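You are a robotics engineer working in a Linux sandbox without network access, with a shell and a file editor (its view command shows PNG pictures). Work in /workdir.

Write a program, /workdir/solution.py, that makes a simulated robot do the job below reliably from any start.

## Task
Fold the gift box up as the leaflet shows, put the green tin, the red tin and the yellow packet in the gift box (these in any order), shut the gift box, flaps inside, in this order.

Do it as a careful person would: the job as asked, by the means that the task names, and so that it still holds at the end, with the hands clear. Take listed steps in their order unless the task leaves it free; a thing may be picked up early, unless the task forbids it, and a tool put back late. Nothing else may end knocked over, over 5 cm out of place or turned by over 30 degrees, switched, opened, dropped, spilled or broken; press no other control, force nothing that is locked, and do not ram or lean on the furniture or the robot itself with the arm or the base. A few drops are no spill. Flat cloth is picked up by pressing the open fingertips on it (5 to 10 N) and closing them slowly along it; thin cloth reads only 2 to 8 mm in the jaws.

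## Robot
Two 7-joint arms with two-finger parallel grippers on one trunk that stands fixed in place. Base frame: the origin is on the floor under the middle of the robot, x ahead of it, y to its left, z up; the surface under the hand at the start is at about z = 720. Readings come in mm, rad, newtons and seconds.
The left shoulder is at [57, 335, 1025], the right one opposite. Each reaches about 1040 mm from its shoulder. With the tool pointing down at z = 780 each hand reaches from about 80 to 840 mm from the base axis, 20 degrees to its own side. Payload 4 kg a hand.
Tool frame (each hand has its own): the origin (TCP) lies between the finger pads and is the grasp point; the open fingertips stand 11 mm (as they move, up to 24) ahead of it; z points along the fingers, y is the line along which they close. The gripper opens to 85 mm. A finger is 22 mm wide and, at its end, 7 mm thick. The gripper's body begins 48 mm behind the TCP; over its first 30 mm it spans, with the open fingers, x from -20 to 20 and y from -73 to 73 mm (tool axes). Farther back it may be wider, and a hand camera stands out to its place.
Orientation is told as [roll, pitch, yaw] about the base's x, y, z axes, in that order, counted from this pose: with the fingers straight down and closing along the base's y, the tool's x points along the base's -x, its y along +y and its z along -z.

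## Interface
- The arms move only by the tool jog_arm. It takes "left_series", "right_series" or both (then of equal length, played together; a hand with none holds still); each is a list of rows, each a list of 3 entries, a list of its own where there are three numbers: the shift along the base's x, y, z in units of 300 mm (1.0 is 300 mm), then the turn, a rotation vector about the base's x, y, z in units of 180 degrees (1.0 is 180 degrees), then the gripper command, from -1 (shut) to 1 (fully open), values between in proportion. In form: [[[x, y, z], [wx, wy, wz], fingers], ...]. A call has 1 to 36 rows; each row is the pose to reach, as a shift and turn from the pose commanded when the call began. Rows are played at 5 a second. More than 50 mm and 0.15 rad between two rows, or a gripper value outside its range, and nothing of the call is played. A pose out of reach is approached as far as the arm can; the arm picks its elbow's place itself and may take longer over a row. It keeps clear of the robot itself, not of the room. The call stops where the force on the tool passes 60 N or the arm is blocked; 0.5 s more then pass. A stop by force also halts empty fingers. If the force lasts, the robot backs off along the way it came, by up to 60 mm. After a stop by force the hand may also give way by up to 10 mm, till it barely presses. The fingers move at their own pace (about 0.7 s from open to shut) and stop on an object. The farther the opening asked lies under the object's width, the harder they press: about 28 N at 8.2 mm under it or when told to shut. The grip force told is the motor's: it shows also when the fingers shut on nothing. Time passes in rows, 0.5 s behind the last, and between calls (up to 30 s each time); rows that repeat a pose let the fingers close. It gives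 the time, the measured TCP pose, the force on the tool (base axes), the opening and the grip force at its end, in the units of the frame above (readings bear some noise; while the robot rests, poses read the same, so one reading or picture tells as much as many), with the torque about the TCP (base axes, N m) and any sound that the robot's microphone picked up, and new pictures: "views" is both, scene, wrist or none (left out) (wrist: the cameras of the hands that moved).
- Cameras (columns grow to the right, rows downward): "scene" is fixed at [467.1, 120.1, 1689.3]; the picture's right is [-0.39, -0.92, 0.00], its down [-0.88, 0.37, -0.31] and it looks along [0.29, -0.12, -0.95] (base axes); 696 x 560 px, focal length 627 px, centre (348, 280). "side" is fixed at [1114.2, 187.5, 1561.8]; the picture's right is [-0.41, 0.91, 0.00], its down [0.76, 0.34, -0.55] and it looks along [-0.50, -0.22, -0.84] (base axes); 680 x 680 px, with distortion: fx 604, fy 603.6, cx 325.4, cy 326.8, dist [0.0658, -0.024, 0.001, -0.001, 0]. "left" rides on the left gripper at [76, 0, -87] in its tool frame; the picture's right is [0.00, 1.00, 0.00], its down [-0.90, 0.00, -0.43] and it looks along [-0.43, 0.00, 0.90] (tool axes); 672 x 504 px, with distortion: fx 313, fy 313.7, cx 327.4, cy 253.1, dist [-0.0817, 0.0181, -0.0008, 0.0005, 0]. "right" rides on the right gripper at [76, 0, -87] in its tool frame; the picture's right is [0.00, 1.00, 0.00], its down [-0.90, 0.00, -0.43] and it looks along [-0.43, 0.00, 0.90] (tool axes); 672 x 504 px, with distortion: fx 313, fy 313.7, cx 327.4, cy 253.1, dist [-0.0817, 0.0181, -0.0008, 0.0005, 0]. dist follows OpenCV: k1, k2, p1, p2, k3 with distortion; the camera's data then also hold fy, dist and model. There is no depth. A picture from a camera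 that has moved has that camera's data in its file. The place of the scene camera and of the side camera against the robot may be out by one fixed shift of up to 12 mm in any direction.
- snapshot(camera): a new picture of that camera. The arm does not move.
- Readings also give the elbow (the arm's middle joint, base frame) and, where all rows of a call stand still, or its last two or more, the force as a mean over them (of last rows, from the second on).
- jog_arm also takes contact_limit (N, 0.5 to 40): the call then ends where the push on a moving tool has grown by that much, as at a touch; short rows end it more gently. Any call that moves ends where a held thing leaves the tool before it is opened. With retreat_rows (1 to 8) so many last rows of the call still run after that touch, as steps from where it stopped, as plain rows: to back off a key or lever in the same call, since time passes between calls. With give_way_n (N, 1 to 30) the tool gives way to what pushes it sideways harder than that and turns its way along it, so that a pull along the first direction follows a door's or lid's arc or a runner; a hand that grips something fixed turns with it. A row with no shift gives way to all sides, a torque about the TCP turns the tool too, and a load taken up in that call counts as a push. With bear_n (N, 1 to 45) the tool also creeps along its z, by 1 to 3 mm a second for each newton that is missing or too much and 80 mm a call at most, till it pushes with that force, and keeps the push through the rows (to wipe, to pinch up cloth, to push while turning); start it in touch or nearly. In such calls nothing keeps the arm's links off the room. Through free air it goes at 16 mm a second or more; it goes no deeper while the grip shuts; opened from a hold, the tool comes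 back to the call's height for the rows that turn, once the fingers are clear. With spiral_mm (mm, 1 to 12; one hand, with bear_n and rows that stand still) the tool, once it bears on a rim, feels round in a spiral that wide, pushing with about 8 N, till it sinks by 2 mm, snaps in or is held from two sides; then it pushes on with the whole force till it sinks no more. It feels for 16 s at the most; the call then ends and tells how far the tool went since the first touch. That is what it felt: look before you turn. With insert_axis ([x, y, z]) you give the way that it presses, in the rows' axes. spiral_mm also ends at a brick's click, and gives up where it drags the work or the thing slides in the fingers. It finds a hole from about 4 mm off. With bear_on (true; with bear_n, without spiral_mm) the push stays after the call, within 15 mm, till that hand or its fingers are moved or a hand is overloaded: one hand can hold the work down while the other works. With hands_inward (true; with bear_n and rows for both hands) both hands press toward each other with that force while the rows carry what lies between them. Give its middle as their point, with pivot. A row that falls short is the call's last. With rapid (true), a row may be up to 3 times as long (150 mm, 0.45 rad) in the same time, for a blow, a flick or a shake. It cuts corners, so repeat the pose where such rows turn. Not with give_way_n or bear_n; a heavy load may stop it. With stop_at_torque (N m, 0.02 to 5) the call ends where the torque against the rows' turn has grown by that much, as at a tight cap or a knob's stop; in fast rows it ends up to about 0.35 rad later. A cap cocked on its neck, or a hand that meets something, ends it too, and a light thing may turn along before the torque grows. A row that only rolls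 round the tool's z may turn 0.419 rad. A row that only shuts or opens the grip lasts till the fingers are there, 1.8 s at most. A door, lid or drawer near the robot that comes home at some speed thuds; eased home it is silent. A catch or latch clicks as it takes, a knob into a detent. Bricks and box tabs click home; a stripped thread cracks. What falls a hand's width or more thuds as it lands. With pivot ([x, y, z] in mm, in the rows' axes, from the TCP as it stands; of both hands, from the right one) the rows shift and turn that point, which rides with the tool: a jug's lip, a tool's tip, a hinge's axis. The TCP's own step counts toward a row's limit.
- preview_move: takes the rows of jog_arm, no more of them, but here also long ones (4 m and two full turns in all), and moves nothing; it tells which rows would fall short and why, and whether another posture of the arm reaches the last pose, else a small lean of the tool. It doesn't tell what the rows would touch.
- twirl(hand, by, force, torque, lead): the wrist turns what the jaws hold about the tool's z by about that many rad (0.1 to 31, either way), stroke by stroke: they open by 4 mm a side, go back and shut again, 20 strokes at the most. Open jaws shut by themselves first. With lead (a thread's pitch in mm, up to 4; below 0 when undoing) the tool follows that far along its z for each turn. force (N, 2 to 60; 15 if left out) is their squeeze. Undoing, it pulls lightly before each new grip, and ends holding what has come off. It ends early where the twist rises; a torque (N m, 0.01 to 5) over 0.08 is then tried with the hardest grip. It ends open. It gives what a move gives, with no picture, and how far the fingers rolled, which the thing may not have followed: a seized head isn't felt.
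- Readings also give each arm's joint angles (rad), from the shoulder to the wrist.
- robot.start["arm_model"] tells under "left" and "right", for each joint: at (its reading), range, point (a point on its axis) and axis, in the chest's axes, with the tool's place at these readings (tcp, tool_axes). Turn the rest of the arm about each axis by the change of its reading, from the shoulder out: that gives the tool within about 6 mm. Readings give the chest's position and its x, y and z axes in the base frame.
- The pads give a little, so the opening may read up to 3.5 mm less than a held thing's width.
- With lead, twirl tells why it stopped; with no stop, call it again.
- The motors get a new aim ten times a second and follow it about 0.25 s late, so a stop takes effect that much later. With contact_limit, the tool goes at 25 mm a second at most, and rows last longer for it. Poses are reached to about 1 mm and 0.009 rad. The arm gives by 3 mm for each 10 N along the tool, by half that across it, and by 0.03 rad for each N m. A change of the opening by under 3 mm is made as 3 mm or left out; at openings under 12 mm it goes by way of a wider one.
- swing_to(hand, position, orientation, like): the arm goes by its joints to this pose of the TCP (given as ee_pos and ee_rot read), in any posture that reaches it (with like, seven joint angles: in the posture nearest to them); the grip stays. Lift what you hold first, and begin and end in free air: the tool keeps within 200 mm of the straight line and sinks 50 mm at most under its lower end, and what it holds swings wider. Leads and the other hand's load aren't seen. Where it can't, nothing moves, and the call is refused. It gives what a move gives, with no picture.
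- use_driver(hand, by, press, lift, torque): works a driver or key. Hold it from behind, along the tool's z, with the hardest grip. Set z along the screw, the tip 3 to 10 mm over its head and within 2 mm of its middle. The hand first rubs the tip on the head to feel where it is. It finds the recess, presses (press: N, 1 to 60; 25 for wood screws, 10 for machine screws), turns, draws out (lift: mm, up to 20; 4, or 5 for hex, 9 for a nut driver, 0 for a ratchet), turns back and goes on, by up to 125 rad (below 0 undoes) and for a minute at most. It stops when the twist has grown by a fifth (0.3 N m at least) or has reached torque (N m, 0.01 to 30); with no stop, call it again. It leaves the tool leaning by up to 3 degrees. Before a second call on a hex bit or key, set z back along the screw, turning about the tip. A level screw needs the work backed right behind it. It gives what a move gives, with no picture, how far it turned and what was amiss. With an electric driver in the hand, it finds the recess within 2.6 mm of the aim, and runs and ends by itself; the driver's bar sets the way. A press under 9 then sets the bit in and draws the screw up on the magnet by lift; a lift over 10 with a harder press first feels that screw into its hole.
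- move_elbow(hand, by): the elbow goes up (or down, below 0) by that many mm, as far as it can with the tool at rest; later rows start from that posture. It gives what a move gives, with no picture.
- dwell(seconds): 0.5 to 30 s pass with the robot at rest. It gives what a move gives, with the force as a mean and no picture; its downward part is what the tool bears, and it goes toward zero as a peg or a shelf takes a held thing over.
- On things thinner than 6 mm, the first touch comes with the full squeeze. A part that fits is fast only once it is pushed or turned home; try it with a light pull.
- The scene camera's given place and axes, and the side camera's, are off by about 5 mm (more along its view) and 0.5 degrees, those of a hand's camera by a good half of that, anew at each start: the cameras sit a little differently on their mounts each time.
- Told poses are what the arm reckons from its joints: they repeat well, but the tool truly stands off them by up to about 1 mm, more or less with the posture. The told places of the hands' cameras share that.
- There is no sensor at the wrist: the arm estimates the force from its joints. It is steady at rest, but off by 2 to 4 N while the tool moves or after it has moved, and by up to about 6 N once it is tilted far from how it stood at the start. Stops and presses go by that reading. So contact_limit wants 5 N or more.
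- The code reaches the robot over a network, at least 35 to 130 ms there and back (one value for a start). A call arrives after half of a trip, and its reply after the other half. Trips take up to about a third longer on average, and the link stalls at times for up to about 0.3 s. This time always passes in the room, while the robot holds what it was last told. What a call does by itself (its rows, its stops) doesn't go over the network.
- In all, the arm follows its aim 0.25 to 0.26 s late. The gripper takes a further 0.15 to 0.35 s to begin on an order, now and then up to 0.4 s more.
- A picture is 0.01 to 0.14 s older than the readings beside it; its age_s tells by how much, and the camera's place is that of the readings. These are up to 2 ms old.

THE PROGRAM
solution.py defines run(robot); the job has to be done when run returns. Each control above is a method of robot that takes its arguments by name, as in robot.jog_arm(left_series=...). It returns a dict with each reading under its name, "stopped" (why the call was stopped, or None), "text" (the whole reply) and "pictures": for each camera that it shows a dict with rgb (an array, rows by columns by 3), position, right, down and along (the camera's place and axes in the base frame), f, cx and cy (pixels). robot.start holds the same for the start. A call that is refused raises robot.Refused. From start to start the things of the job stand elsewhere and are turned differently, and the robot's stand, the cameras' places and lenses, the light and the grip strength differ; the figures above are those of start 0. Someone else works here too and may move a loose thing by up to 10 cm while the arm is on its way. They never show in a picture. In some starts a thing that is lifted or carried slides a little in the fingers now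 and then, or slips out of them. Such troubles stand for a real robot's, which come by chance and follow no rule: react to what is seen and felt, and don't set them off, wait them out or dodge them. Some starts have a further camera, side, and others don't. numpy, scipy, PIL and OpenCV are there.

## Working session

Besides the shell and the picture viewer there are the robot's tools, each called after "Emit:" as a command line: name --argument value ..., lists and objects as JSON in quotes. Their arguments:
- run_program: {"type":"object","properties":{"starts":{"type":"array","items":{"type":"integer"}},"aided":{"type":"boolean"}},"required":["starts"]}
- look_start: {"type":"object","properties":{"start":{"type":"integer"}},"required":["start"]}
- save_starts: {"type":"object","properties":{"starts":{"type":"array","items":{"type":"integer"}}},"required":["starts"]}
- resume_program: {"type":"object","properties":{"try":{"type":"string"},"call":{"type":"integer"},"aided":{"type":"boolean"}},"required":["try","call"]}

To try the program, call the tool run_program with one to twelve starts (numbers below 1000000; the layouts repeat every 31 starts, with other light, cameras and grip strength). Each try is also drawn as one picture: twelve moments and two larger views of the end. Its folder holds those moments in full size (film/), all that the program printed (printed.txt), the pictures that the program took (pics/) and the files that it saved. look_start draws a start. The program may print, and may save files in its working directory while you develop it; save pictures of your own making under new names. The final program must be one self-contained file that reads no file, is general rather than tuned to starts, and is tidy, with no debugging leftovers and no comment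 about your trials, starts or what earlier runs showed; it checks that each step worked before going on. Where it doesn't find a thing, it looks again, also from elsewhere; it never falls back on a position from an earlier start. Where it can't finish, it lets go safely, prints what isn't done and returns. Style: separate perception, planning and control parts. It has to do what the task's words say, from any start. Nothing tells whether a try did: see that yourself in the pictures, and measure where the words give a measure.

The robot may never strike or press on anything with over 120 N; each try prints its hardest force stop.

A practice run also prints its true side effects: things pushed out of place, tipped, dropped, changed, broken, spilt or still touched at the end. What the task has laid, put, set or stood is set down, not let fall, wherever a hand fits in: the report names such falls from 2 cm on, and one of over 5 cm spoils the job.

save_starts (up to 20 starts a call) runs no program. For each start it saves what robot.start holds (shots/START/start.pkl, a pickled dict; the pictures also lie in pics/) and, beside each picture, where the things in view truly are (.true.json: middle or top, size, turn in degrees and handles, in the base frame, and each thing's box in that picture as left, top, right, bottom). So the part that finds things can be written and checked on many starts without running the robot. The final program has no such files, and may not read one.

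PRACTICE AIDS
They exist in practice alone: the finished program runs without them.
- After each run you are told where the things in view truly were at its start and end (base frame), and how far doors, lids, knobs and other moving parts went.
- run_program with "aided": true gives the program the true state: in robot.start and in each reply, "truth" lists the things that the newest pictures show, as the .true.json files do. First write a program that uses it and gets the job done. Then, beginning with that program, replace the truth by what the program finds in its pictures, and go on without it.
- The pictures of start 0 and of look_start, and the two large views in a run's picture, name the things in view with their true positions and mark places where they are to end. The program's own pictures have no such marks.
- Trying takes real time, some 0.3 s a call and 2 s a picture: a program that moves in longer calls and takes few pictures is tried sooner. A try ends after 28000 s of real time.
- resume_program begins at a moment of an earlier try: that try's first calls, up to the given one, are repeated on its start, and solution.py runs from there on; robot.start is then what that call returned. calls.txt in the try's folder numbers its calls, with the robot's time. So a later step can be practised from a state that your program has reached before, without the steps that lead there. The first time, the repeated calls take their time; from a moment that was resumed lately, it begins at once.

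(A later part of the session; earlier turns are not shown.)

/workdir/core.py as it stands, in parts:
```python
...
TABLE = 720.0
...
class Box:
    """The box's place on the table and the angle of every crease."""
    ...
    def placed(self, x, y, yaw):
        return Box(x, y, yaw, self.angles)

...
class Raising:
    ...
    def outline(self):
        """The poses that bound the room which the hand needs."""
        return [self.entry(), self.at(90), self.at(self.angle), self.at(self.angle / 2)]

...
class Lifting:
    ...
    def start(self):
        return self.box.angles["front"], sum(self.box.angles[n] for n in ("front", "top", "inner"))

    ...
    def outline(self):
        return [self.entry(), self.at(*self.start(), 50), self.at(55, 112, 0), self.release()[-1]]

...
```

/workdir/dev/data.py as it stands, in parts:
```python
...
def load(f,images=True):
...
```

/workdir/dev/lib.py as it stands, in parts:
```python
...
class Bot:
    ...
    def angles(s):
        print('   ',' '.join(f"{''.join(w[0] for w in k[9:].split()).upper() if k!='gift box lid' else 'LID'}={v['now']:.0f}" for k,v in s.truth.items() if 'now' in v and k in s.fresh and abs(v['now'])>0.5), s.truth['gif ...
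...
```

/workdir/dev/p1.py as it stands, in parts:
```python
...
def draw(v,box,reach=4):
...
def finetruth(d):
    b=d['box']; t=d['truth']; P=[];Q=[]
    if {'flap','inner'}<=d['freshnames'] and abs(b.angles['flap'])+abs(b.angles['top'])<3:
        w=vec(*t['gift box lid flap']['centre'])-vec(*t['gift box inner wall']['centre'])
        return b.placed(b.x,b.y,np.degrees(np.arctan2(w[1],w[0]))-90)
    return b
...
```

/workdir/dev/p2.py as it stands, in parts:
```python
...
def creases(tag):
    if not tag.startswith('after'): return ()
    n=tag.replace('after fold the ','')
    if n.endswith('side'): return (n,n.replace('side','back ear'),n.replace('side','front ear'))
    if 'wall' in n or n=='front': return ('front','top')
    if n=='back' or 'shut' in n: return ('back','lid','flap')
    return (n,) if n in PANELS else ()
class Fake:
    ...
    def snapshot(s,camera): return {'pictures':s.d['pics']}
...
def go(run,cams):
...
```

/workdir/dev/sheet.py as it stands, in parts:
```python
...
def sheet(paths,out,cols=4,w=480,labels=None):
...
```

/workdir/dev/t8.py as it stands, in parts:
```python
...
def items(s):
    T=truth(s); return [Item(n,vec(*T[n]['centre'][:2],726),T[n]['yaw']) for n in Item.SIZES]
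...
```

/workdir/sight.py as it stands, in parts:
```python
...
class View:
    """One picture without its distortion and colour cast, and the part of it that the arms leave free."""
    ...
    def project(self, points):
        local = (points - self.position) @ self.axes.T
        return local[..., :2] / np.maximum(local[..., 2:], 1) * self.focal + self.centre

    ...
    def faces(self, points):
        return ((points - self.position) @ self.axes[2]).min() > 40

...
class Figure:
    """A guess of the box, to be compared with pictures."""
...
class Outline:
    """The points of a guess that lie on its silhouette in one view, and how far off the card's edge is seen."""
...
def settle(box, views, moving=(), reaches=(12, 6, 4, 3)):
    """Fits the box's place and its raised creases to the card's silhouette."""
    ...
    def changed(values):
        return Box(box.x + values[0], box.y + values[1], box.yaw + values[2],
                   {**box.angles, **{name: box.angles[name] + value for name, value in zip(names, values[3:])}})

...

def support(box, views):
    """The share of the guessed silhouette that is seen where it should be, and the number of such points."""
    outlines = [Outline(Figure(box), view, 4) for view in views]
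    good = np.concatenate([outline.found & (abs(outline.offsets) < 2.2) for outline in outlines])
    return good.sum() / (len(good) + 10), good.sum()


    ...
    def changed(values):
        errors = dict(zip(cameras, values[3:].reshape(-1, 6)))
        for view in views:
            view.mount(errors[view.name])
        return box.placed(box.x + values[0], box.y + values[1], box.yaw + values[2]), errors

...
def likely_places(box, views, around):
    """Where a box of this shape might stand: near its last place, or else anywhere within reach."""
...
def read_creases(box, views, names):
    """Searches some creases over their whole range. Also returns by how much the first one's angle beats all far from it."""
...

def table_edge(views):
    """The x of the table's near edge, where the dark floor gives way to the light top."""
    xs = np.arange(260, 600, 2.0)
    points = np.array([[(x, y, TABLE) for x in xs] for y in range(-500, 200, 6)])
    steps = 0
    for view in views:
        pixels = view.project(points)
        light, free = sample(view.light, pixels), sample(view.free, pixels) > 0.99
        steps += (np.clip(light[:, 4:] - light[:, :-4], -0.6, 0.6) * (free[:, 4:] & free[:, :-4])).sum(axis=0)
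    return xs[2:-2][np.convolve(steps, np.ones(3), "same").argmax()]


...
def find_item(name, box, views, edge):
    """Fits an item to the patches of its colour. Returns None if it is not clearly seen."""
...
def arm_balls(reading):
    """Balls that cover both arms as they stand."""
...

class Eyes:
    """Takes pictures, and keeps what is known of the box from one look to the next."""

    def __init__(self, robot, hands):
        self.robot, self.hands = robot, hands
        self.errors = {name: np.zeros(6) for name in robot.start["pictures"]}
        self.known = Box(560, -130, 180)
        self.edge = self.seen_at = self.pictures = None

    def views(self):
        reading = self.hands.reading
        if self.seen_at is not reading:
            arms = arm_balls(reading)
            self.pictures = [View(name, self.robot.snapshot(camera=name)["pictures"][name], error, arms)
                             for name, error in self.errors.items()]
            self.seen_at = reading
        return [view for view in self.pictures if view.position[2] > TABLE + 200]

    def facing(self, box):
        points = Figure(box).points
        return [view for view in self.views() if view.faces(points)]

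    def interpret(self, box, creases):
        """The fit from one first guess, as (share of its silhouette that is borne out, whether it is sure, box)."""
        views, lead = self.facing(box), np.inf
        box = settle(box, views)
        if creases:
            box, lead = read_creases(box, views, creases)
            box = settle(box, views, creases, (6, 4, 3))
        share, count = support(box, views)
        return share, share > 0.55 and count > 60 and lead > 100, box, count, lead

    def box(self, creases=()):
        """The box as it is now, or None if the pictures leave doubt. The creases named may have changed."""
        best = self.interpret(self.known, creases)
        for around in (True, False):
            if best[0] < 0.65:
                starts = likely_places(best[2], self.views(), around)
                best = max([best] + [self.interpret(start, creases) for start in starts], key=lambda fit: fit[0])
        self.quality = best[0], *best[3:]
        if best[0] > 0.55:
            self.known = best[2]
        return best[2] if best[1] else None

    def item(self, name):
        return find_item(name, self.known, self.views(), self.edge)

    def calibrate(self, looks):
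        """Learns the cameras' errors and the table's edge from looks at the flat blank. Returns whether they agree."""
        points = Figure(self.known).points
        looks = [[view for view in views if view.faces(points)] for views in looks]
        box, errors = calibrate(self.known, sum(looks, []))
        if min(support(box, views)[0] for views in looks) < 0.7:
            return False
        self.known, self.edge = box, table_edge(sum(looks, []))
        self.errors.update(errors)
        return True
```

```bash
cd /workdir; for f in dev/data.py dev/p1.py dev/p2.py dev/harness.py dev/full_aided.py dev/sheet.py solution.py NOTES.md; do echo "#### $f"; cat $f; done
```

```text
#### dev/data.py
import sys,glob,pickle,json,os; sys.path.insert(0,'/workdir'); sys.path.insert(0,'/workdir/dev')
import numpy as np, cv2
from harness import NAMES,SH
from core import Box,Item,vec
def picfile(f,cam):
    run=os.path.dirname(f); k=looks(run).index(f)
    n=sorted(int(os.path.basename(p).split('_')[0]) for p in glob.glob(f'{run}/pics/*_right.png'))[k+1]
    for d in (0,-1,-2,-3):
        g=f'{run}/pics/{n+d:03d}_{cam}.png'
        if os.path.exists(g): return g
def looks(run):
    return sorted(glob.glob(f'{run}/look*.pkl'))
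def load(f,images=True):
    d=pickle.load(open(f,'rb')); run=os.path.dirname(f)
    for c,p in d['pics'].items():
        p['file']=picfile(f,c)
        if images: p['rgb']=cv2.imread(p['file'])[...,::-1].copy()
    t=d['truth']; b=t['gift box']
    d['box']=Box(b['centre'][0],b['centre'][1],b['yaw'],{v:t['gift box '+k]['now'] for k,v in NAMES.items() if 'gift box '+k in t})
    d['freshnames']={NAMES.get(n[9:],n) for n in d['fresh']}
    return d
#### dev/p1.py
import sys,time; sys.path.insert(0,'/workdir/dev')
from data import *
from sight import *
def views_of(d,err={},cams=('scene','side','left','right')):
    a=arm_balls(d['reading']); return [View(c,p,err.get(c,np.zeros(6)),a) for c,p in d['pics'].items() if c in cams]
def draw(v,box,reach=4):
    im=cv2.cvtColor((np.clip(v.light-3,0,2.5)*70).astype(np.uint8),cv2.COLOR_GRAY2BGR).astype(np.float32)
    im[...,2]+=v.card*80; im[...,0]+=(1-v.free)*70; im=np.clip(im,0,255).astype(np.uint8)
    F=Figure(box)
    if v.faces(F.points):
        o=Outline(F,v,reach); px=v.project(F.points[o.index]+o.face*F.normals[o.index])
        for p in v.project(F.points[F.in_sight(F.points,v.position)]): cv2.circle(im,tuple(np.round(p).astype(int)),0,(255,255,255),-1)
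        for p,f,k in zip(px,o.found,o.offsets): cv2.circle(im,tuple(np.round(p).astype(int)),1,(0,255,0) if f and abs(k)<2.2 else (255,0,255),-1)
    return im
def finetruth(d):
    b=d['box']; t=d['truth']; P=[];Q=[]
    if {'flap','inner'}<=d['freshnames'] and abs(b.angles['flap'])+abs(b.angles['top'])<3:
        w=vec(*t['gift box lid flap']['centre'])-vec(*t['gift box inner wall']['centre'])
        return b.placed(b.x,b.y,np.degrees(np.arctan2(w[1],w[0]))-90)
    return b
def calib(run,cams=('scene','side','left','right')):
    L=looks(run); D=[load(f) for f in L[:3]]
    V=[views_of(d,cams=cams) for d in D]
    opts=[settle(b,V[0]) for b in likely_places(Box(0,0,0),V[0],False)]
    b0=max(opts,key=lambda b:support(b,V[0])[0])
    b,err=calibrate(b0,[v for vs in V for v in vs if v.faces(Figure(b0).points)])
    return b0,b,err,V,finetruth(D[2])
if __name__=='__main__':
    from sheet import sheet
    for s in sys.argv[1:]:
        t0=time.time(); b0,b,err,V,T=calib(f'runs/054_start{s}')
        f=lambda b:f'{b.x-T.x:.1f},{b.y-T.y:.1f},{wrap(b.yaw-T.yaw):.2f}'
        print(s,f(b0),'->',f(b),[f'{support(b,v)[0]:.2f}' for v in V],' '.join(c+str(np.round(e,1)) for c,e in err.items() if c in HANDS),f'{time.time()-t0:.1f}s')
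    sheet([draw(v,b) for v in V[1]],'dev/a.png',2,672)
#### dev/p2.py
import sys,time; sys.path.insert(0,'/workdir/dev')
from p1 import *
def creases(tag):
    if not tag.startswith('after'): return ()
    n=tag.replace('after fold the ','')
    if n.endswith('side'): return (n,n.replace('side','back ear'),n.replace('side','front ear'))
    if 'wall' in n or n=='front': return ('front','top')
    if n=='back' or 'shut' in n: return ('back','lid','flap')
    return (n,) if n in PANELS else ()
class Fake:
    def __init__(s,cams): s.start={'pictures':dict.fromkeys(cams)}
    def snapshot(s,camera): return {'pictures':s.d['pics']}
def angerr(b,d):
    T=d['box']; e={n:b.angles[n]-T.angles[n] for n in PANELS if n in d['freshnames'] and n not in('top','inner')}
    if 'top' in d['freshnames']: e['top']=b.angles['top']+b.angles['inner']-T.angles['top']-T.angles['inner']
    return e
def go(run,cams):
    t0=time.time(); F=Fake(cams); E=Eyes(F,F); rows=[]; V=[]; ie=[]; A={}
    for i,f in enumerate(looks(run)):
        F.d=d=load(f); F.reading=d['reading']; T=finetruth(d); tag=d['tag']
        if tag=='after slide the box': E.known=E.known.placed(T.x+4,T.y-4,T.yaw+1)
        cr=creases(tag); ok=E.box(cr); b=E.known
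        if i<3:
            V.append(E.views())
            if not ok: print('  unsure at',i,E.quality)
            if i==2: ok=E.calibrate(V); line=f'cal {ok} edge {E.edge}'
            else: continue
        e=angerr(b,d); n=max(e,key=lambda n:abs(e[n])) if e else 'front'
        for c in cr:
            if c in e and ok: A.setdefault(tag[6:]+':'+c,[]).append(e[c])
        r=(b.x-T.x,b.y-T.y,wrap(b.yaw-T.yaw),abs(e.get(n,0)),*E.quality); rows.append(r)
        if 'gift box' in d['fresh'] and (np.hypot(*r[:2])>3.5 or abs(r[2])>1.5) or (cr and any(abs(e.get(c,0))>12 for c in cr if c!='flap')) or not ok:
            print(f"  {run[-7:]} {i} {tag[:28]}: {r[0]:.1f},{r[1]:.1f},{r[2]:.1f} {SH[n]}{e.get(n,0):+.0f} sup {r[4]:.2f}/{r[5]} lead {r[6]:.0f}",flush=True)
        for n in Item.SIZES if i==2 else [tag] if tag in Item.SIZES else []:
            it=E.item(n); t=d['truth'][n]
            if not it: print('  ',run[-7:],i,n,'unseen',n in d['fresh']); continue
            q=(*(it.position-vec(*t['centre'][:2],t['foot_top_z'][0])),0 if it.round else wrap(2*(it.yaw-t['yaw']-90))/2,*it.quality); ie.append(q)
            if n in d['fresh'] and (np.hypot(*q[:2])>3.5 or abs(q[2])>1 or abs(q[3])>3 or q[5]<.7): print('  ',run[-7:],i,n,np.round(q,1))
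    R=np.array(rows); print(run,line,'mean',R[:,:3].mean(0).round(1),'sd',R[:,:3].std(0).round(1),'item rms',np.sqrt((np.array(ie or [[0]*4])[:,:4]**2).mean(0)).round(1),f'{time.time()-t0:.0f}s',flush=True)
    return A
if __name__=='__main__':
    cv2.setNumThreads(1); cams=('scene','left','right') if sys.argv[1]=='3' else ('scene','side','left','right'); S={}
    for s in sys.argv[2:]:
        for k,v in go(s if '/' in s else f'runs/054_start{s}',cams).items(): S.setdefault(k,[]).extend(v)
    print('; '.join(f"{k.replace('fold the ','')} {min(v):.0f}..{max(v):.0f}" for k,v in S.items()))
#### dev/harness.py
import sys; sys.path.insert(0,'/workdir')
import numpy as np, core
from core import *
NAMES={'right side':'near side','left side':'far side','right back ear':'near back ear','left back ear':'far back ear','right front ear':'near front ear','left front ear':'far front ear','front wall':'front','wall top':'top','inner wall':'inner','back wall':'back','lid':'lid','lid flap':'flap','right lid wing':'near wing','left lid wing':'far wing'}
SH={v:''.join(w[0] for w in v.split()).upper() if ' ' in v else v for v in NAMES.values()}
class Spy:
    """counts calls and collects truth"""
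    def __init__(s,robot,n0=0):
        s._r=robot; s.start=robot.start; s.Refused=robot.Refused; s.n=n0; s.truth={}; s.fresh=set(); s.take(robot.start)
    def take(s,r):
        if r.get('truth'):
            for x in r['truth']: s.truth[x['name']]=x; s.fresh.add(x['name'])
    def __getattr__(s,k):
        f=getattr(s._r,k)
        def g(**a):
            s.n+=1; r=f(**a); s.take(r)
            if k!='snapshot' and 'left_ee_pos' in r:
                fm=lambda v:','.join(f'{x:.1f}' for x in v)
                who=' '.join(f"{h[0].upper()}x{len(a[h+'_series'])}" for h in HANDS if h+'_series' in a) or a.get('hand','')
                with open('log.txt','a') as o: o.write(f"[{s.n}] t={r['time_s']:.1f} {k} {who} "+' '.join(f"| {h[0]} p={fm(r[h+'_ee_pos'])} F={fm(r[h+'_contact_force'])} w={r[h+'_width']:.1f}/{r[h+'_grasp_force']:.0f}" for h in HANDS)+f" {(r.get('stopped') or '')[:90]}\n")
            for l in r['text'].split('\n'):
                if 'sound' in l or 'click' in l or 'thud' in l: print(f'[{s.n}]',l[:100])
            if r.get('stopped'): print(f'[{s.n}] STOP',r['stopped'][:110])
            return r
        return g
    def box(s,snap=True,cams=('scene','side')):
        if snap:
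            s.fresh=set()
            for c in cams:
                if c!='side' or s.side: s.snapshot(camera=c)
        b=s.truth['gift box']
        return Box(b['centre'][0],b['centre'][1],b['yaw'],{v:s.truth['gift box '+k]['now'] for k,v in NAMES.items() if 'gift box '+k in s.truth})
    side=True; brief=True
    def show(s,tag,hands=None,snap=True,cams=('scene','side')):
        b=s.box(snap,cams); f=lambda v:','.join(f'{x:.0f}' for x in v)
        print(f"[{s.n}] {tag}:",f"{b.x:.0f},{b.y:.0f},{b.yaw:.0f} t"+str(s.truth["gift box"]["tilt"]),' '.join(f"{SH[v]}={b.angles[v]:.0f}{'' if 'gift box '+k in s.fresh else '?'}" for k,v in NAMES.items() if abs(b.angles[v])>1 and not (s.brief and ('side' in v or 'ear' in v.split()) and abs(b.angles[v]-90)<3.5)),
              *([f"| {h[0]} F={f(hands.force(h))} e={f(hands.measured(h)[0]-hands.aim[h][0])} w={hands.opening(h):.0f}/{hands.reading[h+'_grasp_force']:.0f}" for h in HANDS] if hands else []))
        return b

class TrueEyes:
    """truth instead of perception; records every look"""
    def __init__(s,spy,hands,save=True): s.spy=spy; s.hands=hands; s.k=0; s.save=save; s.tag=''
    def shoot(s):
        import pickle
        s.spy.fresh=set(); pics={}
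        for c in ('scene','side','left','right'):
            if c in s.spy.start.get('pictures',{}) or c!='side' or s.spy.side:
                try: p=s.spy.snapshot(camera=c)['pictures'][c]
                except s.spy.Refused: s.spy.side=False; continue
                pics[c]={k:v for k,v in p.items() if k!='rgb'}; pics[c]['call']=s.spy.n
        if s.save:
            rd={k:v for k,v in s.hands.reading.items() if k not in('pictures','truth')}
            pickle.dump(dict(pics=pics,reading=rd,truth=dict(s.spy.truth),fresh=s.spy.fresh,tag=s.tag),open(f'look{s.spy.n:04d}.pkl','wb'))
        s.k+=1
    last=None
    def box(s):
        if s.last is not s.hands.reading: s.shoot()
        s.last=s.hands.reading
        b=s.spy.box(False)
        cur={n:np.array(s.spy.truth[n]['centre'][:2]) for n in ['gift box',*Item.SIZES] if n in s.spy.truth}
        for n,p in cur.items():
            if n in s.prev and np.linalg.norm(p-s.prev[n])>20: print(f'[{s.spy.n}] MOVED {n} {s.prev[n]} -> {p} during {s.tag}')
        s.prev=cur
        return b
    prev={}
    def item(s,name):
        b=s.box(); t=s.spy.truth[name]
        return Item(name,vec(*t['centre'][:2],t['foot_top_z'][0]),t['yaw']),b
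    def items_line(s):
        b=s.spy.box(False)
        return ' '.join('%s(%.0f,%.0f,%.0f y%.0f t%s)'%(n[0],*b.local(vec(*t['centre'][:2],t['foot_top_z'][0])),t['yaw']-b.yaw,t['tilt']) for n in Item.SIZES for t in [s.spy.truth.get(n)] if t)
#### dev/full_aided.py
import sys,json; sys.path.insert(0,'/workdir/dev')
from harness import *
def logp(*a):
    with open('log.txt','a') as o: o.write('# '+' '.join(map(str,a))+'\n')
core.print=logp
def layout(spy):
    import clear
    b=spy.truth['gift box']['centre']
    return min(range(31),key=lambda s:np.hypot(clear.tbox(s).x-b[0],clear.tbox(s).y-b[1]))
def setup(robot,n0=0):
    import harness
    spy=Spy(robot,n0); hands=Hands(spy); eyes=TrueEyes(spy,hands); job=Job(hands,eyes)
    harness.print=logp
    def rep(what,ok):
        spy.show(f"{what} {ok} t={hands.reading['time_s']:.0f}",snap=False)
        if not ok: print(f'[{spy.n}] RETRY',what)
    job.report=rep
    job.folder.report=lambda tag: spy.show('   '+tag,hands,cams=('scene',))
    job.packer.report=lambda tag: None
    return spy,hands,eyes,job
def run(robot):
    spy,hands,eyes,job=setup(robot)
    try:
        eyes.tag='start'; box=eyes.box(); edge=json.load(open('/workdir/dev/edges.json'))[str(layout(spy))]
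        for k in (1,-1):
            for hand,v in (('right',200),('left',-130)):
                hands.hover(hand,pose(box.floor(0,v),tool(box.way(k,0)),85))
            eyes.tag='survey'; eyes.shoot()
        A,B=work_places(edge,[Item(n,vec(*spy.truth[n]['centre']),0) for n in Item.SIZES])
        job.fold_sides(A); job.fold_front(); job.fold_lid(B); job.fill(); logp(eyes.items_line()); job.shut()
        for h in HANDS: hands.park(h)
        hands.wait(20); eyes.tag='end'; b=eyes.box(); print('DONE',b.angles['back'],b.angles['lid'],b.angles['flap'],eyes.items_line())
    except Trouble as e:
        print('TROUBLE',eyes.tag,e); eyes.shoot(); spy.show('end',hands,snap=False)
#### dev/sheet.py
import sys,cv2,numpy as np
def sheet(paths,out,cols=4,w=480,labels=None):
    ims=[]
    for i,p in enumerate(paths):
        im=cv2.imread(p) if isinstance(p,str) else p
        h=int(im.shape[0]*w/im.shape[1]); im=cv2.resize(im,(w,h),interpolation=cv2.INTER_AREA)
        if labels: cv2.putText(im,str(labels[i]),(5,20),0,0.7,(0,0,255),2)
        ims.append(im)
    H=max(i.shape[0] for i in ims)
    rows=(len(ims)+cols-1)//cols
    S=np.zeros((rows*H,cols*w,3),np.uint8)
    for i,im in enumerate(ims):
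        S[(i//cols)*H:(i//cols)*H+im.shape[0],(i%cols)*w:(i%cols+1)*w]=im
    cv2.imwrite(out,S)
#### solution.py
import sys; sys.path.insert(0,'/workdir/dev')
from full_aided import run
#### NOTES.md
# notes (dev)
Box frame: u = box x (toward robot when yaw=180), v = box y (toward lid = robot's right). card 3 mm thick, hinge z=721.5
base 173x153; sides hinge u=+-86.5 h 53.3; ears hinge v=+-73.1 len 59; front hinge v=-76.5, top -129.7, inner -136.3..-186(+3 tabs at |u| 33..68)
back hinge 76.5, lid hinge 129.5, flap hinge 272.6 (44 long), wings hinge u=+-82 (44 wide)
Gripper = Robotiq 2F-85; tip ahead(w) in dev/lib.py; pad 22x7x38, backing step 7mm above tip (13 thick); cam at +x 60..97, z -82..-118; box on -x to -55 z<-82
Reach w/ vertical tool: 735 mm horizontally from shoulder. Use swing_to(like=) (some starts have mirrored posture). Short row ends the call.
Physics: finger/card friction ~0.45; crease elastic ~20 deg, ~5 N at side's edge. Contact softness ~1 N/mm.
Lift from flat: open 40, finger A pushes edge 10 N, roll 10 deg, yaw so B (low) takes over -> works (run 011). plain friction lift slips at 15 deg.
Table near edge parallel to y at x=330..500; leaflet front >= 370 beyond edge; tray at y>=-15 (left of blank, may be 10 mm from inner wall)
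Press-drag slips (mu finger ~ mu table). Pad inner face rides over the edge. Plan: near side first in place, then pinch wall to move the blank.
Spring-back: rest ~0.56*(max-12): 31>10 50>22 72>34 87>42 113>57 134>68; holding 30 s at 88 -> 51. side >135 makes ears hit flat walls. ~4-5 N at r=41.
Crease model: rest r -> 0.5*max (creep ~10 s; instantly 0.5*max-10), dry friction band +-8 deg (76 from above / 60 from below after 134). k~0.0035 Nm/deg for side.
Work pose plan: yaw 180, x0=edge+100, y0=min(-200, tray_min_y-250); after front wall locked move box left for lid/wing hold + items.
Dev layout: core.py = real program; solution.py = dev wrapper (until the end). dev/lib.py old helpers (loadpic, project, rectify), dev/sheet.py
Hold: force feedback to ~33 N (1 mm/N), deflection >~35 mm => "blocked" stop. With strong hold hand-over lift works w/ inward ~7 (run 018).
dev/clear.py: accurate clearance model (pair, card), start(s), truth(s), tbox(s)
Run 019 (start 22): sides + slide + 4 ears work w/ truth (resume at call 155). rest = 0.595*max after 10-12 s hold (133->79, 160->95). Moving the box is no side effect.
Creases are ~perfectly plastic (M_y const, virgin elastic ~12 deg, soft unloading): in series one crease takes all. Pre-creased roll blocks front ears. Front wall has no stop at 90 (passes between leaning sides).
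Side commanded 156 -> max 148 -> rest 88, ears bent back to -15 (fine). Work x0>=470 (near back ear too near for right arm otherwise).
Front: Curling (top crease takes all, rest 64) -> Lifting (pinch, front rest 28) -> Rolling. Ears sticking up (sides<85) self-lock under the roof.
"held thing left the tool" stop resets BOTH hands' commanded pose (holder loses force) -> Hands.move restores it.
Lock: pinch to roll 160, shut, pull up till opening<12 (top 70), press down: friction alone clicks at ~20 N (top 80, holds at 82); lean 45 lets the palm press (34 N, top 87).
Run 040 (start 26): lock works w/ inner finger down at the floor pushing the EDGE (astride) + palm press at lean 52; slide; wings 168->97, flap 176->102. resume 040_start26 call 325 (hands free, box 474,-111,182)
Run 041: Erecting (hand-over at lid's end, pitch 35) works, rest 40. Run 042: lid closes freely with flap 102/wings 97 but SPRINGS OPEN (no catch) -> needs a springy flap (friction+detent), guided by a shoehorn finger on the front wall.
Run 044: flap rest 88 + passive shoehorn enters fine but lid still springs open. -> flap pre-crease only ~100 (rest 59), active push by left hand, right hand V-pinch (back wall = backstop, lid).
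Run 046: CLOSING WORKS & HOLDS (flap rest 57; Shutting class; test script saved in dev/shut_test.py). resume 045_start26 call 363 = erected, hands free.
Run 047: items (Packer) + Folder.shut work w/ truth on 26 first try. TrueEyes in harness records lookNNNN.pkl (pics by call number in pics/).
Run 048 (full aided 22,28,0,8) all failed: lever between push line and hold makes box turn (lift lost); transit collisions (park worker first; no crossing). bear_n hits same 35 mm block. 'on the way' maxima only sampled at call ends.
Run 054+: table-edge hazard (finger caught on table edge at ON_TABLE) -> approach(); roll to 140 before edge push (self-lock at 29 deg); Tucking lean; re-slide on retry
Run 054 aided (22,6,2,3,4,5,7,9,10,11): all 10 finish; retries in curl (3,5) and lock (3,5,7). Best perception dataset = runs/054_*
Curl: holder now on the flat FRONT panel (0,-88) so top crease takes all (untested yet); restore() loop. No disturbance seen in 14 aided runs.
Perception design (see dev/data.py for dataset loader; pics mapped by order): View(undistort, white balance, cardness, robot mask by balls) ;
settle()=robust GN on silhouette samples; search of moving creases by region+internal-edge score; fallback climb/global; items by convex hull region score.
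```

```bash
cd /workdir; python - <<'E'
s=open('sight.py').read()
a=s.index('class Eyes:')
s=s[:a]+'''class Eyes:
    """Takes pictures, and keeps what is known of the box from one look to the next."""

    def __init__(self, robot, hands):
        self.robot, self.hands = robot, hands
        self.errors = {name: np.zeros(6) for name in robot.start["pictures"]}
        self.known = self.edge = self.seen_at = self.pictures = None

    def views(self):
        reading = self.hands.reading
        if self.seen_at is not reading:
            arms = arm_balls(reading)
            self.pictures = [View(name, self.robot.snapshot(camera=name)["pictures"][name], error, arms)
                             for name, error in self.errors.items()]
            self.seen_at = reading
        return [view for view in self.pictures if view.position[2] > TABLE + 200]

    def blank(self):
        """A rough place of the flat blank."""
        views = self.views()
        options = [settle(box, facing(views, box)) for box in likely_places(Box(0, 0, 0), views, False)]
        return max(options, key=lambda box: support(box, facing(views, box), 5.0)[0])

    def calibrate(self, rough, looks):
        """Learns the cameras' errors and the table's edge from looks at the flat blank. Returns whether they agree."""
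        looks = [facing(views, rough) for views in looks]
        box, errors = calibrate(rough, sum(looks, []))
        self.quality = [support(box, views)[0] for views in looks]
        if min(support(box, views)[0] for views in looks) < 0.7:
            return False
        self.known, self.edge = box, table_edge(sum(looks, []))
        self.errors.update(errors)
        return True

    def box(self, creases=(), earlier=()):
        """The box as it is now, or None if the pictures leave doubt. The creases named may have changed."""
        views = [*earlier, *self.views()]
        best = interpret(self.known, views, creases)
        for around in (True, False):
            if best[0] < 0.65:
                starts = likely_places(best[2], views, around)
                best = max([best] + [interpret(start, views, creases) for start in starts], key=lambda fit: fit[0])
        self.quality = best[0], *best[3:]
        if best[0] > 0.55:
            self.known = best[2]
        return best[2] if best[1] else None

    def item(self, name):
        return find_item(name, self.known, self.views(), self.edge)
'''
s=s.replace('''def table_edge(views):''','''def facing(views, box):
    points = Figure(box).points
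    return [view for view in views if view.faces(points)]


def interpret(box, views, creases):
    """The fit from one first guess, as (share of its silhouette that is borne out, whether it is sure, box)."""
    views, lead = facing(views, box), np.inf
    box = settle(box, views)
    if creases:
        box, lead = read_creases(box, views, creases)
        box = settle(box, views, creases, (6, 4, 3))
    share, count = support(box, views)
    return share, share > 0.55 and count > 60 and lead > 300, box, count, lead


def table_edge(views):''')
s=s.replace('''def support(box, views):''','''def support(box, views, pixels=2.2):''')
s=s.replace('''    outlines = [Outline(Figure(box), view, 4) for view in views]
    good = np.concatenate([outline.found & (abs(outline.offsets) < 2.2) for outline in outlines])''','''    outlines = [Outline(Figure(box), view, round(2 * pixels)) for view in views]
    good = np.concatenate([outline.found & (abs(outline.offsets) < pixels) for outline in outlines])''')
open('sight.py','w').write(s)
p=open('dev/p2.py').read()
p=p.replace('''        cr=creases(tag); ok=E.box(cr); b=E.known
        if i<3:
            V.append(E.views())
            if not ok: print('  unsure at',i,E.quality)
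            if i==2: ok=E.calibrate(V); line=f'cal {ok} edge {E.edge}'
            else: continue
''','''        if i<3:
            V.append(E.views())
            if i==0: rough=E.blank()
            if i==2: ok=E.calibrate(rough,V); line=f'cal {ok} {np.round(E.quality,2)} edge {E.edge}'
            else: continue
        cr=creases(tag); ok=E.box(cr); b=E.known
        if cr: LEAD.setdefault(tag[6:],[]).append(E.quality[2])
''').replace("-t['yaw']-90","-t['yaw']").replace("def go(run","LEAD={}\ndef go(run")
p+='''    print('LEAD','; '.join(f"{k.replace('fold the ','')} {min(v):.0f}/{np.median(v):.0f}" for k,v in LEAD.items()))
'''
open('dev/p2.py','w').write(p)
E
export OMP_NUM_THREADS=1 OPENBLAS_NUM_THREADS=1
(python dev/p2.py 3 22 6 2 3 4 > /tmp/a.txt 2>&1 &) ; python dev/p2.py 3 5 7 9 10 11 > /tmp/b.txt 2>&1; sleep 15; cat /tmp/a.txt /tmp/b.txt
```

```text
   start22 2 green tin [  7.4  -2.2   0.    0.  476.    0.6]
   start22 2 red tin [-1.0000e+00  3.9000e+00  0.0000e+00  0.0000e+00  5.7395e+03  1.0000e+00]
  start22 26 after fold the near front ea: -3.4,2.4,-0.2 NS+2 sup 0.94/259 lead 838
  start22 51 green tin: -2.6,2.9,-0.2 lid+7 sup 0.94/397 lead inf
   start22 51 green tin [  1.4   1.3  -6.    0.  686.    0.9]
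  start22 52 green tin: -1.0,3.8,-0.5 lid+7 sup 0.97/518 lead inf
  start22 60 yellow packet: -2.6,3.0,-0.1 top-6 sup 0.95/416 lead inf
   start22 61 yellow packet [-1.300e+00  3.400e+00  0.000e+00  5.000e-01  6.541e+03  1.000e+00]
runs/054_start22 cal True [0.98 0.95 0.91] edge 488.0 mean [-0.9  0.4 -0.1] sd [1.1 1.3 0.4] item rms [2.2 2.6 1.6 0.2] 15s
runs/054_start6 cal True [0.96 0.94 0.93] edge 336.0 mean [-1.   0.3  0.1] sd [0.7 0.9 0.3] item rms [2.2 0.8 0.  0.2] 15s
   _start2 2 green tin [ 3.30e+00 -2.00e+00 -6.00e+00  0.00e+00  9.65e+02  9.00e-01]
  _start2 24 after fold the near front ea: -0.3,1.7,-0.7 NFE-86 sup 0.91/279 lead 3
   _start2 49 green tin [ 3.20e+00 -2.20e+00 -6.00e+00  0.00e+00  9.69e+02  9.00e-01]
runs/054_start2 cal True [0.98 0.89 0.89] edge 438.0 mean [ 0.1 -0.8  0. ] sd [0.6 0.9 0.3] item rms [1.4 0.9 2.3 0.1] 14s
   _start3 2 green tin [ 2.6e+00  2.7e+00 -6.0e+00  0.0e+00  9.3e+02  9.0e-01]
   _start3 2 yellow packet [-4.000e+00  8.000e-01  0.000e+00  5.000e-01  1.098e+04  1.000e+00]
  _start3 15 after fold the near back ear: -0.3,-0.5,0.1 NS+1 sup 0.95/336 lead 264
  _start3 23 fold the near front ear: -3.0,2.0,0.7 FBE-4 sup 0.93/260 lead inf
  _start3 24 after fold the near front ea: -3.2,1.8,0.4 NFE-89 sup 0.93/249 lead 135
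  _start3 27 after raise the inner wall: -1.0,-0.9,0.1 NFE-89 sup 0.87/334 lead 12640
  _start3 30 after raise the inner wall: -1.1,-0.7,-0.3 NFE-89 sup 0.89/371 lead 13042
  _start3 62 after fold the back: -2.1,3.0,0.8 lid+11 sup 0.80/367 lead 15300
   _start3 63 green tin [ 2.60e+00  2.70e+00 -6.00e+00  0.00e+00  9.27e+02  9.00e-01]
runs/054_start3 cal True [0.98 0.95 0.89] edge 438.0 mean [-1.2 -0.2  0.3] sd [0.9 0.8 0.3] item rms [2.  1.3 2.3 0.3] 18s
   _start4 2 red tin [-2.8e+00 -2.1e+00  0.0e+00  0.0e+00  6.2e+03  1.0e+00]
   _start4 2 yellow packet [-3.5000e+00 -1.2000e+00  0.0000e+00  0.0000e+00  1.0429e+04  1.0000e+00]
  _start4 26 raise the inner wall: -2.2,-0.9,0.1 NFE-4 sup 0.76/60 lead inf
  _start4 27 after raise the inner wall: -2.8,-1.3,0.5 top-16 sup 0.84/290 lead 8457
runs/054_start4 cal True [0.98 0.92 0.93] edge 390.0 mean [-0.6 -0.3  0.2] sd [1.  0.6 0.3] item rms [2.2 1.4 0.  0.2] 15s
near side:near side -4..0; near side:near back ear -0..3; near side:near front ear -1..2; far side:far side -0..2; far side:far back ear -0..1; far side:far front ear -1..-0; near back ear:near back ear -4..1; far back ear:far back ear -4..1; far front ear:far front ear -9..2; near front ear:near front ear -4..1; raise the inner wall:front -24..1; raise the inner wall:top -16..40; front:front -6..0; front:top -0..9; lock the front wall:front -2..4; lock the front wall:top 1..1; near wing:near wing -1..6; far wing:far wing 0..2; flap:flap -6..-1; back:back -8..1; back:lid -1..11; back:flap -8..1; shut the lid:back -1..0; shut the lid:lid -7..2; shut the lid:flap -21..8
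LEAD near side 4007/4287; far side 5121/6480; near back ear 264/843; far back ear 931/955; far front ear 603/777; near front ear 3/677; raise the inner wall 8457/13042; front 8724/13515; lock the front wall 383/2679; near wing 440/1048; far wing 974/1393; flap 1702/2185; back 9018/13806; shut the lid 19660/24802
  _start5 15 after fold the near back ear: -1.4,-1.1,-0.1 NBE+2 sup 0.97/344 lead 278
  _start5 24 after fold the near front ea: -0.4,2.1,-0.5 NBE+3 sup 0.93/240 lead 26
  _start5 36 after fold the front: -0.2,0.9,0.3 top-15 sup 0.91/211 lead 3140
  _start5 45 after lock the front wall: 0.7,0.4,0.3 top+14 sup 0.94/237 lead 4260
   _start5 64 green tin [  2.3  -1.4  -6.    0.  877.    0.9]
runs/054_start5 cal True [0.97 0.87 0.87] edge 488.0 mean [ 0.1  0.3 -0.1] sd [0.6 0.8 0.2] item rms [1.  1.6 1.6 0.6] 19s
   _start7 2 green tin unseen True
  _start7 30 after fold the front: 1.9,-2.3,0.1 top+110 sup 0.96/284 lead 11855
  _start7 33 after lock the front wall: 2.1,-17.8,-0.2 top+58 sup 0.77/188 lead 6282
  _start7 34 lock the front wall: 1.5,-12.2,0.1 top+57 sup 0.77/321 lead inf
   _start7 52 green tin [-3.0000e-01  4.0000e+00  0.0000e+00  0.0000e+00  4.4666e+03  1.0000e+00]
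   _start7 53 green tin [-1.5000e+00  4.3000e+00  0.0000e+00  0.0000e+00  3.1893e+03  8.0000e-01]
   _start7 54 green tin [1.300e+00 3.700e+00 0.000e+00 0.000e+00 4.874e+03 1.000e+00]
   _start7 55 green tin [1.4000e+00 3.5000e+00 0.0000e+00 0.0000e+00 4.2899e+03 1.0000e+00]
   _start7 56 red tin [-3.0000e-01  3.9000e+00  0.0000e+00  0.0000e+00  4.5643e+03  1.0000e+00]
   _start7 57 red tin [-1.6000e+00  4.6000e+00  0.0000e+00  0.0000e+00  3.4079e+03  9.0000e-01]
   _start7 58 red tin [-1.8000e+00  3.9000e+00  0.0000e+00  0.0000e+00  4.9356e+03  1.0000e+00]
   _start7 59 red tin [-1.4000e+00  4.0000e+00  0.0000e+00  0.0000e+00  4.8946e+03  1.0000e+00]
   _start7 62 yellow packet [-4.1000e+00  2.0000e+00  0.0000e+00  5.0000e-01  7.6396e+03  1.0000e+00]
   _start7 63 yellow packet [-8.0000e-01  3.8000e+00  0.0000e+00  0.0000e+00  6.3457e+03  9.0000e-01]
runs/054_start7 cal True [0.97 0.97 0.88] edge 438.0 mean [ 0.9 -1.1  0.3] sd [1.  2.8 0.3] item rms [1.5 3.3 0.  0.4] 16s
   _start9 2 green tin [ 3.700e+00  1.000e-01 -6.000e+00  0.000e+00  1.373e+03  1.000e+00]
   _start9 49 green tin [ 3.700e+00  1.000e-01 -6.000e+00  0.000e+00  1.371e+03  1.000e+00]
  _start9 52 green tin: 1.3,-0.5,0.3 FFE-6 sup 0.69/22 lead inf
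runs/054_start9 cal True [0.97 0.87 0.95] edge 388.0 mean [ 0.6  0.  -0. ] sd [0.5 0.6 0.2] item rms [1.7 0.5 2.3 0.4] 15s
   start10 2 green tin [ 2.200e+00  1.800e+00 -6.000e+00  0.000e+00  4.991e+03  9.000e-01]
  start10 15 after fold the near back ear: -0.3,0.0,-0.8 NFE-2 sup 0.94/366 lead 294
  start10 40 fold the far wing: 3.6,-0.3,0.0 NW+5 sup 0.95/313 lead inf
  start10 46 fold the back: 0.9,-4.2,-0.2 FS+3 sup 0.91/442 lead inf
  start10 49 green tin: 1.4,-4.9,-0.2 lid+9 sup 0.91/391 lead inf
   start10 49 green tin [  3.6  -2.6  -6.    0.  610.5   1. ]
   start10 58 yellow packet unseen True
   start10 59 yellow packet unseen True
  start10 61 after shut the lid: 1.7,-5.0,-0.3 flap+13 sup 0.76/494 lead 21604
  start10 62 end: 2.1,-5.2,-0.1 front+0 sup 0.91/310 lead inf
runs/054_start10 cal True [0.98 0.95 0.87] edge 488.0 mean [ 0.6 -0.3 -0.2] sd [1.1 1.7 0.3] item rms [1.4 1.8 2.4 0.3] 15s
   start11 2 green tin [9.0000e-01 4.6000e+00 0.0000e+00 0.0000e+00 3.0505e+03 8.0000e-01]
   start11 2 red tin [1.800e+00 5.500e+00 0.000e+00 0.000e+00 4.004e+03 9.000e-01]
  start11 21 after fold the far front ear: -1.2,3.3,0.1 FBE-5 sup 0.74/213 lead 694
  start11 33 after lock the front wall: 0.2,-1.4,-0.1 top-169 sup 0.90/318 lead 7218
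   start11 49 green tin [-2.800e+00 -9.000e-01 -6.000e+00  0.000e+00  1.275e+03  1.000e+00]
   start11 50 green tin [2.0000e-01 3.9000e+00 0.0000e+00 0.0000e+00 4.6679e+03 1.0000e+00]
   start11 51 green tin [1.0000e-01 4.8000e+00 0.0000e+00 0.0000e+00 3.9975e+03 9.0000e-01]
   start11 52 green tin [3.500e+00 3.800e+00 0.000e+00 0.000e+00 4.765e+03 9.000e-01]
   start11 53 green tin [3.600e+00 3.800e+00 0.000e+00 0.000e+00 4.709e+03 9.000e-01]
   start11 54 red tin [-0.0000e+00  4.0000e+00  0.0000e+00  0.0000e+00  4.8101e+03  1.0000e+00]
   start11 55 red tin [9.0000e-01 4.8000e+00 0.0000e+00 0.0000e+00 4.2799e+03 9.0000e-01]
   start11 56 red tin [-5.000e-01  4.900e+00  0.000e+00  0.000e+00  4.952e+03  9.000e-01]
   start11 57 red tin [-8.0000e-01  4.2000e+00  0.0000e+00  0.0000e+00  4.9191e+03  9.0000e-01]
   start11 59 yellow packet [-5.000e-01  4.100e+00  0.000e+00 -5.000e-01  6.945e+03  1.000e+00]
   start11 61 yellow packet [1.0000e-01 3.6000e+00 0.0000e+00 5.0000e-01 8.0045e+03 1.0000e+00]
runs/054_start11 cal True [0.97 0.96 0.79] edge 438.0 mean [-0.2 -0.5 -0.2] sd [1.  1.2 0.3] item rms [1.7 4.  1.5 0.3] 15s
near side:near side -2..4; near side:near back ear -1..1; near side:near front ear -2..-0; far side:far side -1..0; far side:far back ear -0..1; far side:far front ear 0..0; far back ear:far back ear -5..1; far front ear:far front ear -5..1; raise the inner wall:front -4..1; raise the inner wall:top -1..9; front:front -10..8; front:top -15..110; lock the front wall:front -37..3; lock the front wall:top -169..58; near wing:near wing -1..5; far wing:far wing -1..2; flap:flap -3..-0; back:back -5..2; back:lid -2..8; back:flap -6..4; shut the lid:back -1..3; shut the lid:lid -12..-0; shut the lid:flap -32..14; near back ear:near back ear -5..-3; near front ear:near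 front ear -10..1
LEAD near side 2538/6340; far side 5088/5957; near back ear 278/750; far back ear 895/989; far front ear 638/794; near front ear 26/790; raise the inner wall 9919/11757; front 3140/12551; lock the front wall 1259/4260; near wing 1003/1197; far wing 596/1076; flap 1905/2528; back 10290/11697; shut the lid 16562/21604
```

```bash
cd /workdir; cat > dev/p3.py <<'E'
import sys; sys.path.insert(0,'/workdir/dev')
from p2 import *
from sheet import sheet
def upto(run,cams,stop):
    F=Fake(cams); E=Eyes(F,F); V=[]
    for i,f in enumerate(looks(run)[:stop+1]):
        F.d=d=load(f); F.reading=d['reading']; T=finetruth(d); tag=d['tag']
        if tag=='after slide the box': E.known=E.known.placed(T.x+4,T.y-4,T.yaw+1)
        if i<3:
            V.append(E.views())
            if i==0: rough=E.blank()
            if i==2: E.calibrate(rough,V)
            else: continue
        E.before=E.known; E.box(creases(tag))
    return E,d
def crop(v,im,box,m=60):
    p=v.project(Figure(box).points); lo=np.clip(p.min(0)-m,0,None).astype(int); hi=(p.max(0)+m).astype(int)
    c=im[lo[1]:hi[1],lo[0]:hi[0]]
    return c if c.size else im
if __name__=='__main__':
    ims=[]
    for a in sys.argv[1:]:
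        s,i=a.split(':'); E,d=upto(f'runs/054_start{s}',('scene','left','right'),int(i))
        T=d['box']; print(a,d['tag'],{SH[n]:(round(E.known.angles[n]),round(T.angles[n])) for n in ('front','top','inner','back','lid','near front ear')},[v.name for v in E.views()])
        for v in E.views():
            raw=d['pics'][v.name]['rgb'][...,::-1]
            ims.append(np.vstack([crop(v,raw,T),crop(v,draw(v,E.known),T)]))
    sheet(ims,'dev/a.png',len(ims) if len(ims)<5 else 3,480)
E
export OMP_NUM_THREADS=1 OPENBLAS_NUM_THREADS=1; python dev/p3.py 11:33
```

```text
11:33 after lock the front wall {'front': (79, 90), 'top': (8, 91), 'inner': (2, 88), 'back': (0, 0), 'lid': (0, 0), 'NFE': (81, 90)} ['scene', 'left']
```

View /workdir/dev/a.png

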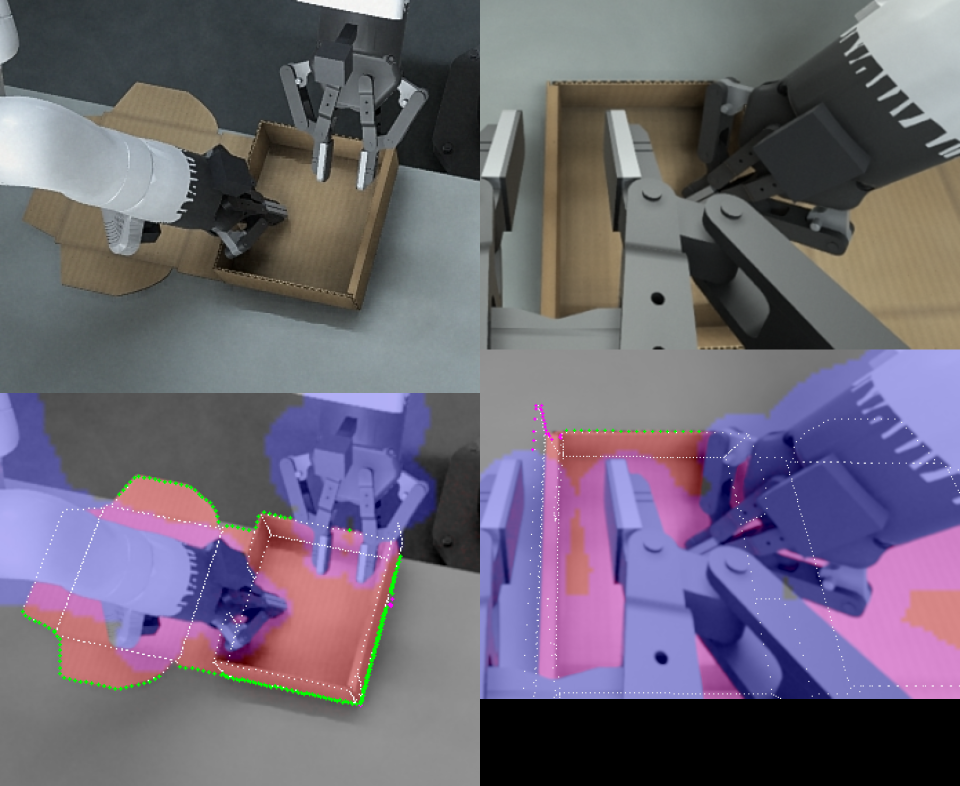

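```bash
cd /workdir; export OMP_NUM_THREADS=1 OPENBLAS_NUM_THREADS=1; python dev/p3.py 10:49 10:58
```

```text
10:49 green tin {'front': (88, 90), 'top': (87, 88), 'inner': (90, 91), 'back': (34, 38), 'lid': (9, 0), 'NFE': (81, 90)} ['scene', 'left', 'right']
10:58 yellow packet {'front': (95, 90), 'top': (84, 88), 'inner': (90, 91), 'back': (35, 38), 'lid': (4, 0), 'NFE': (88, 90)} ['scene', 'left', 'right']
```

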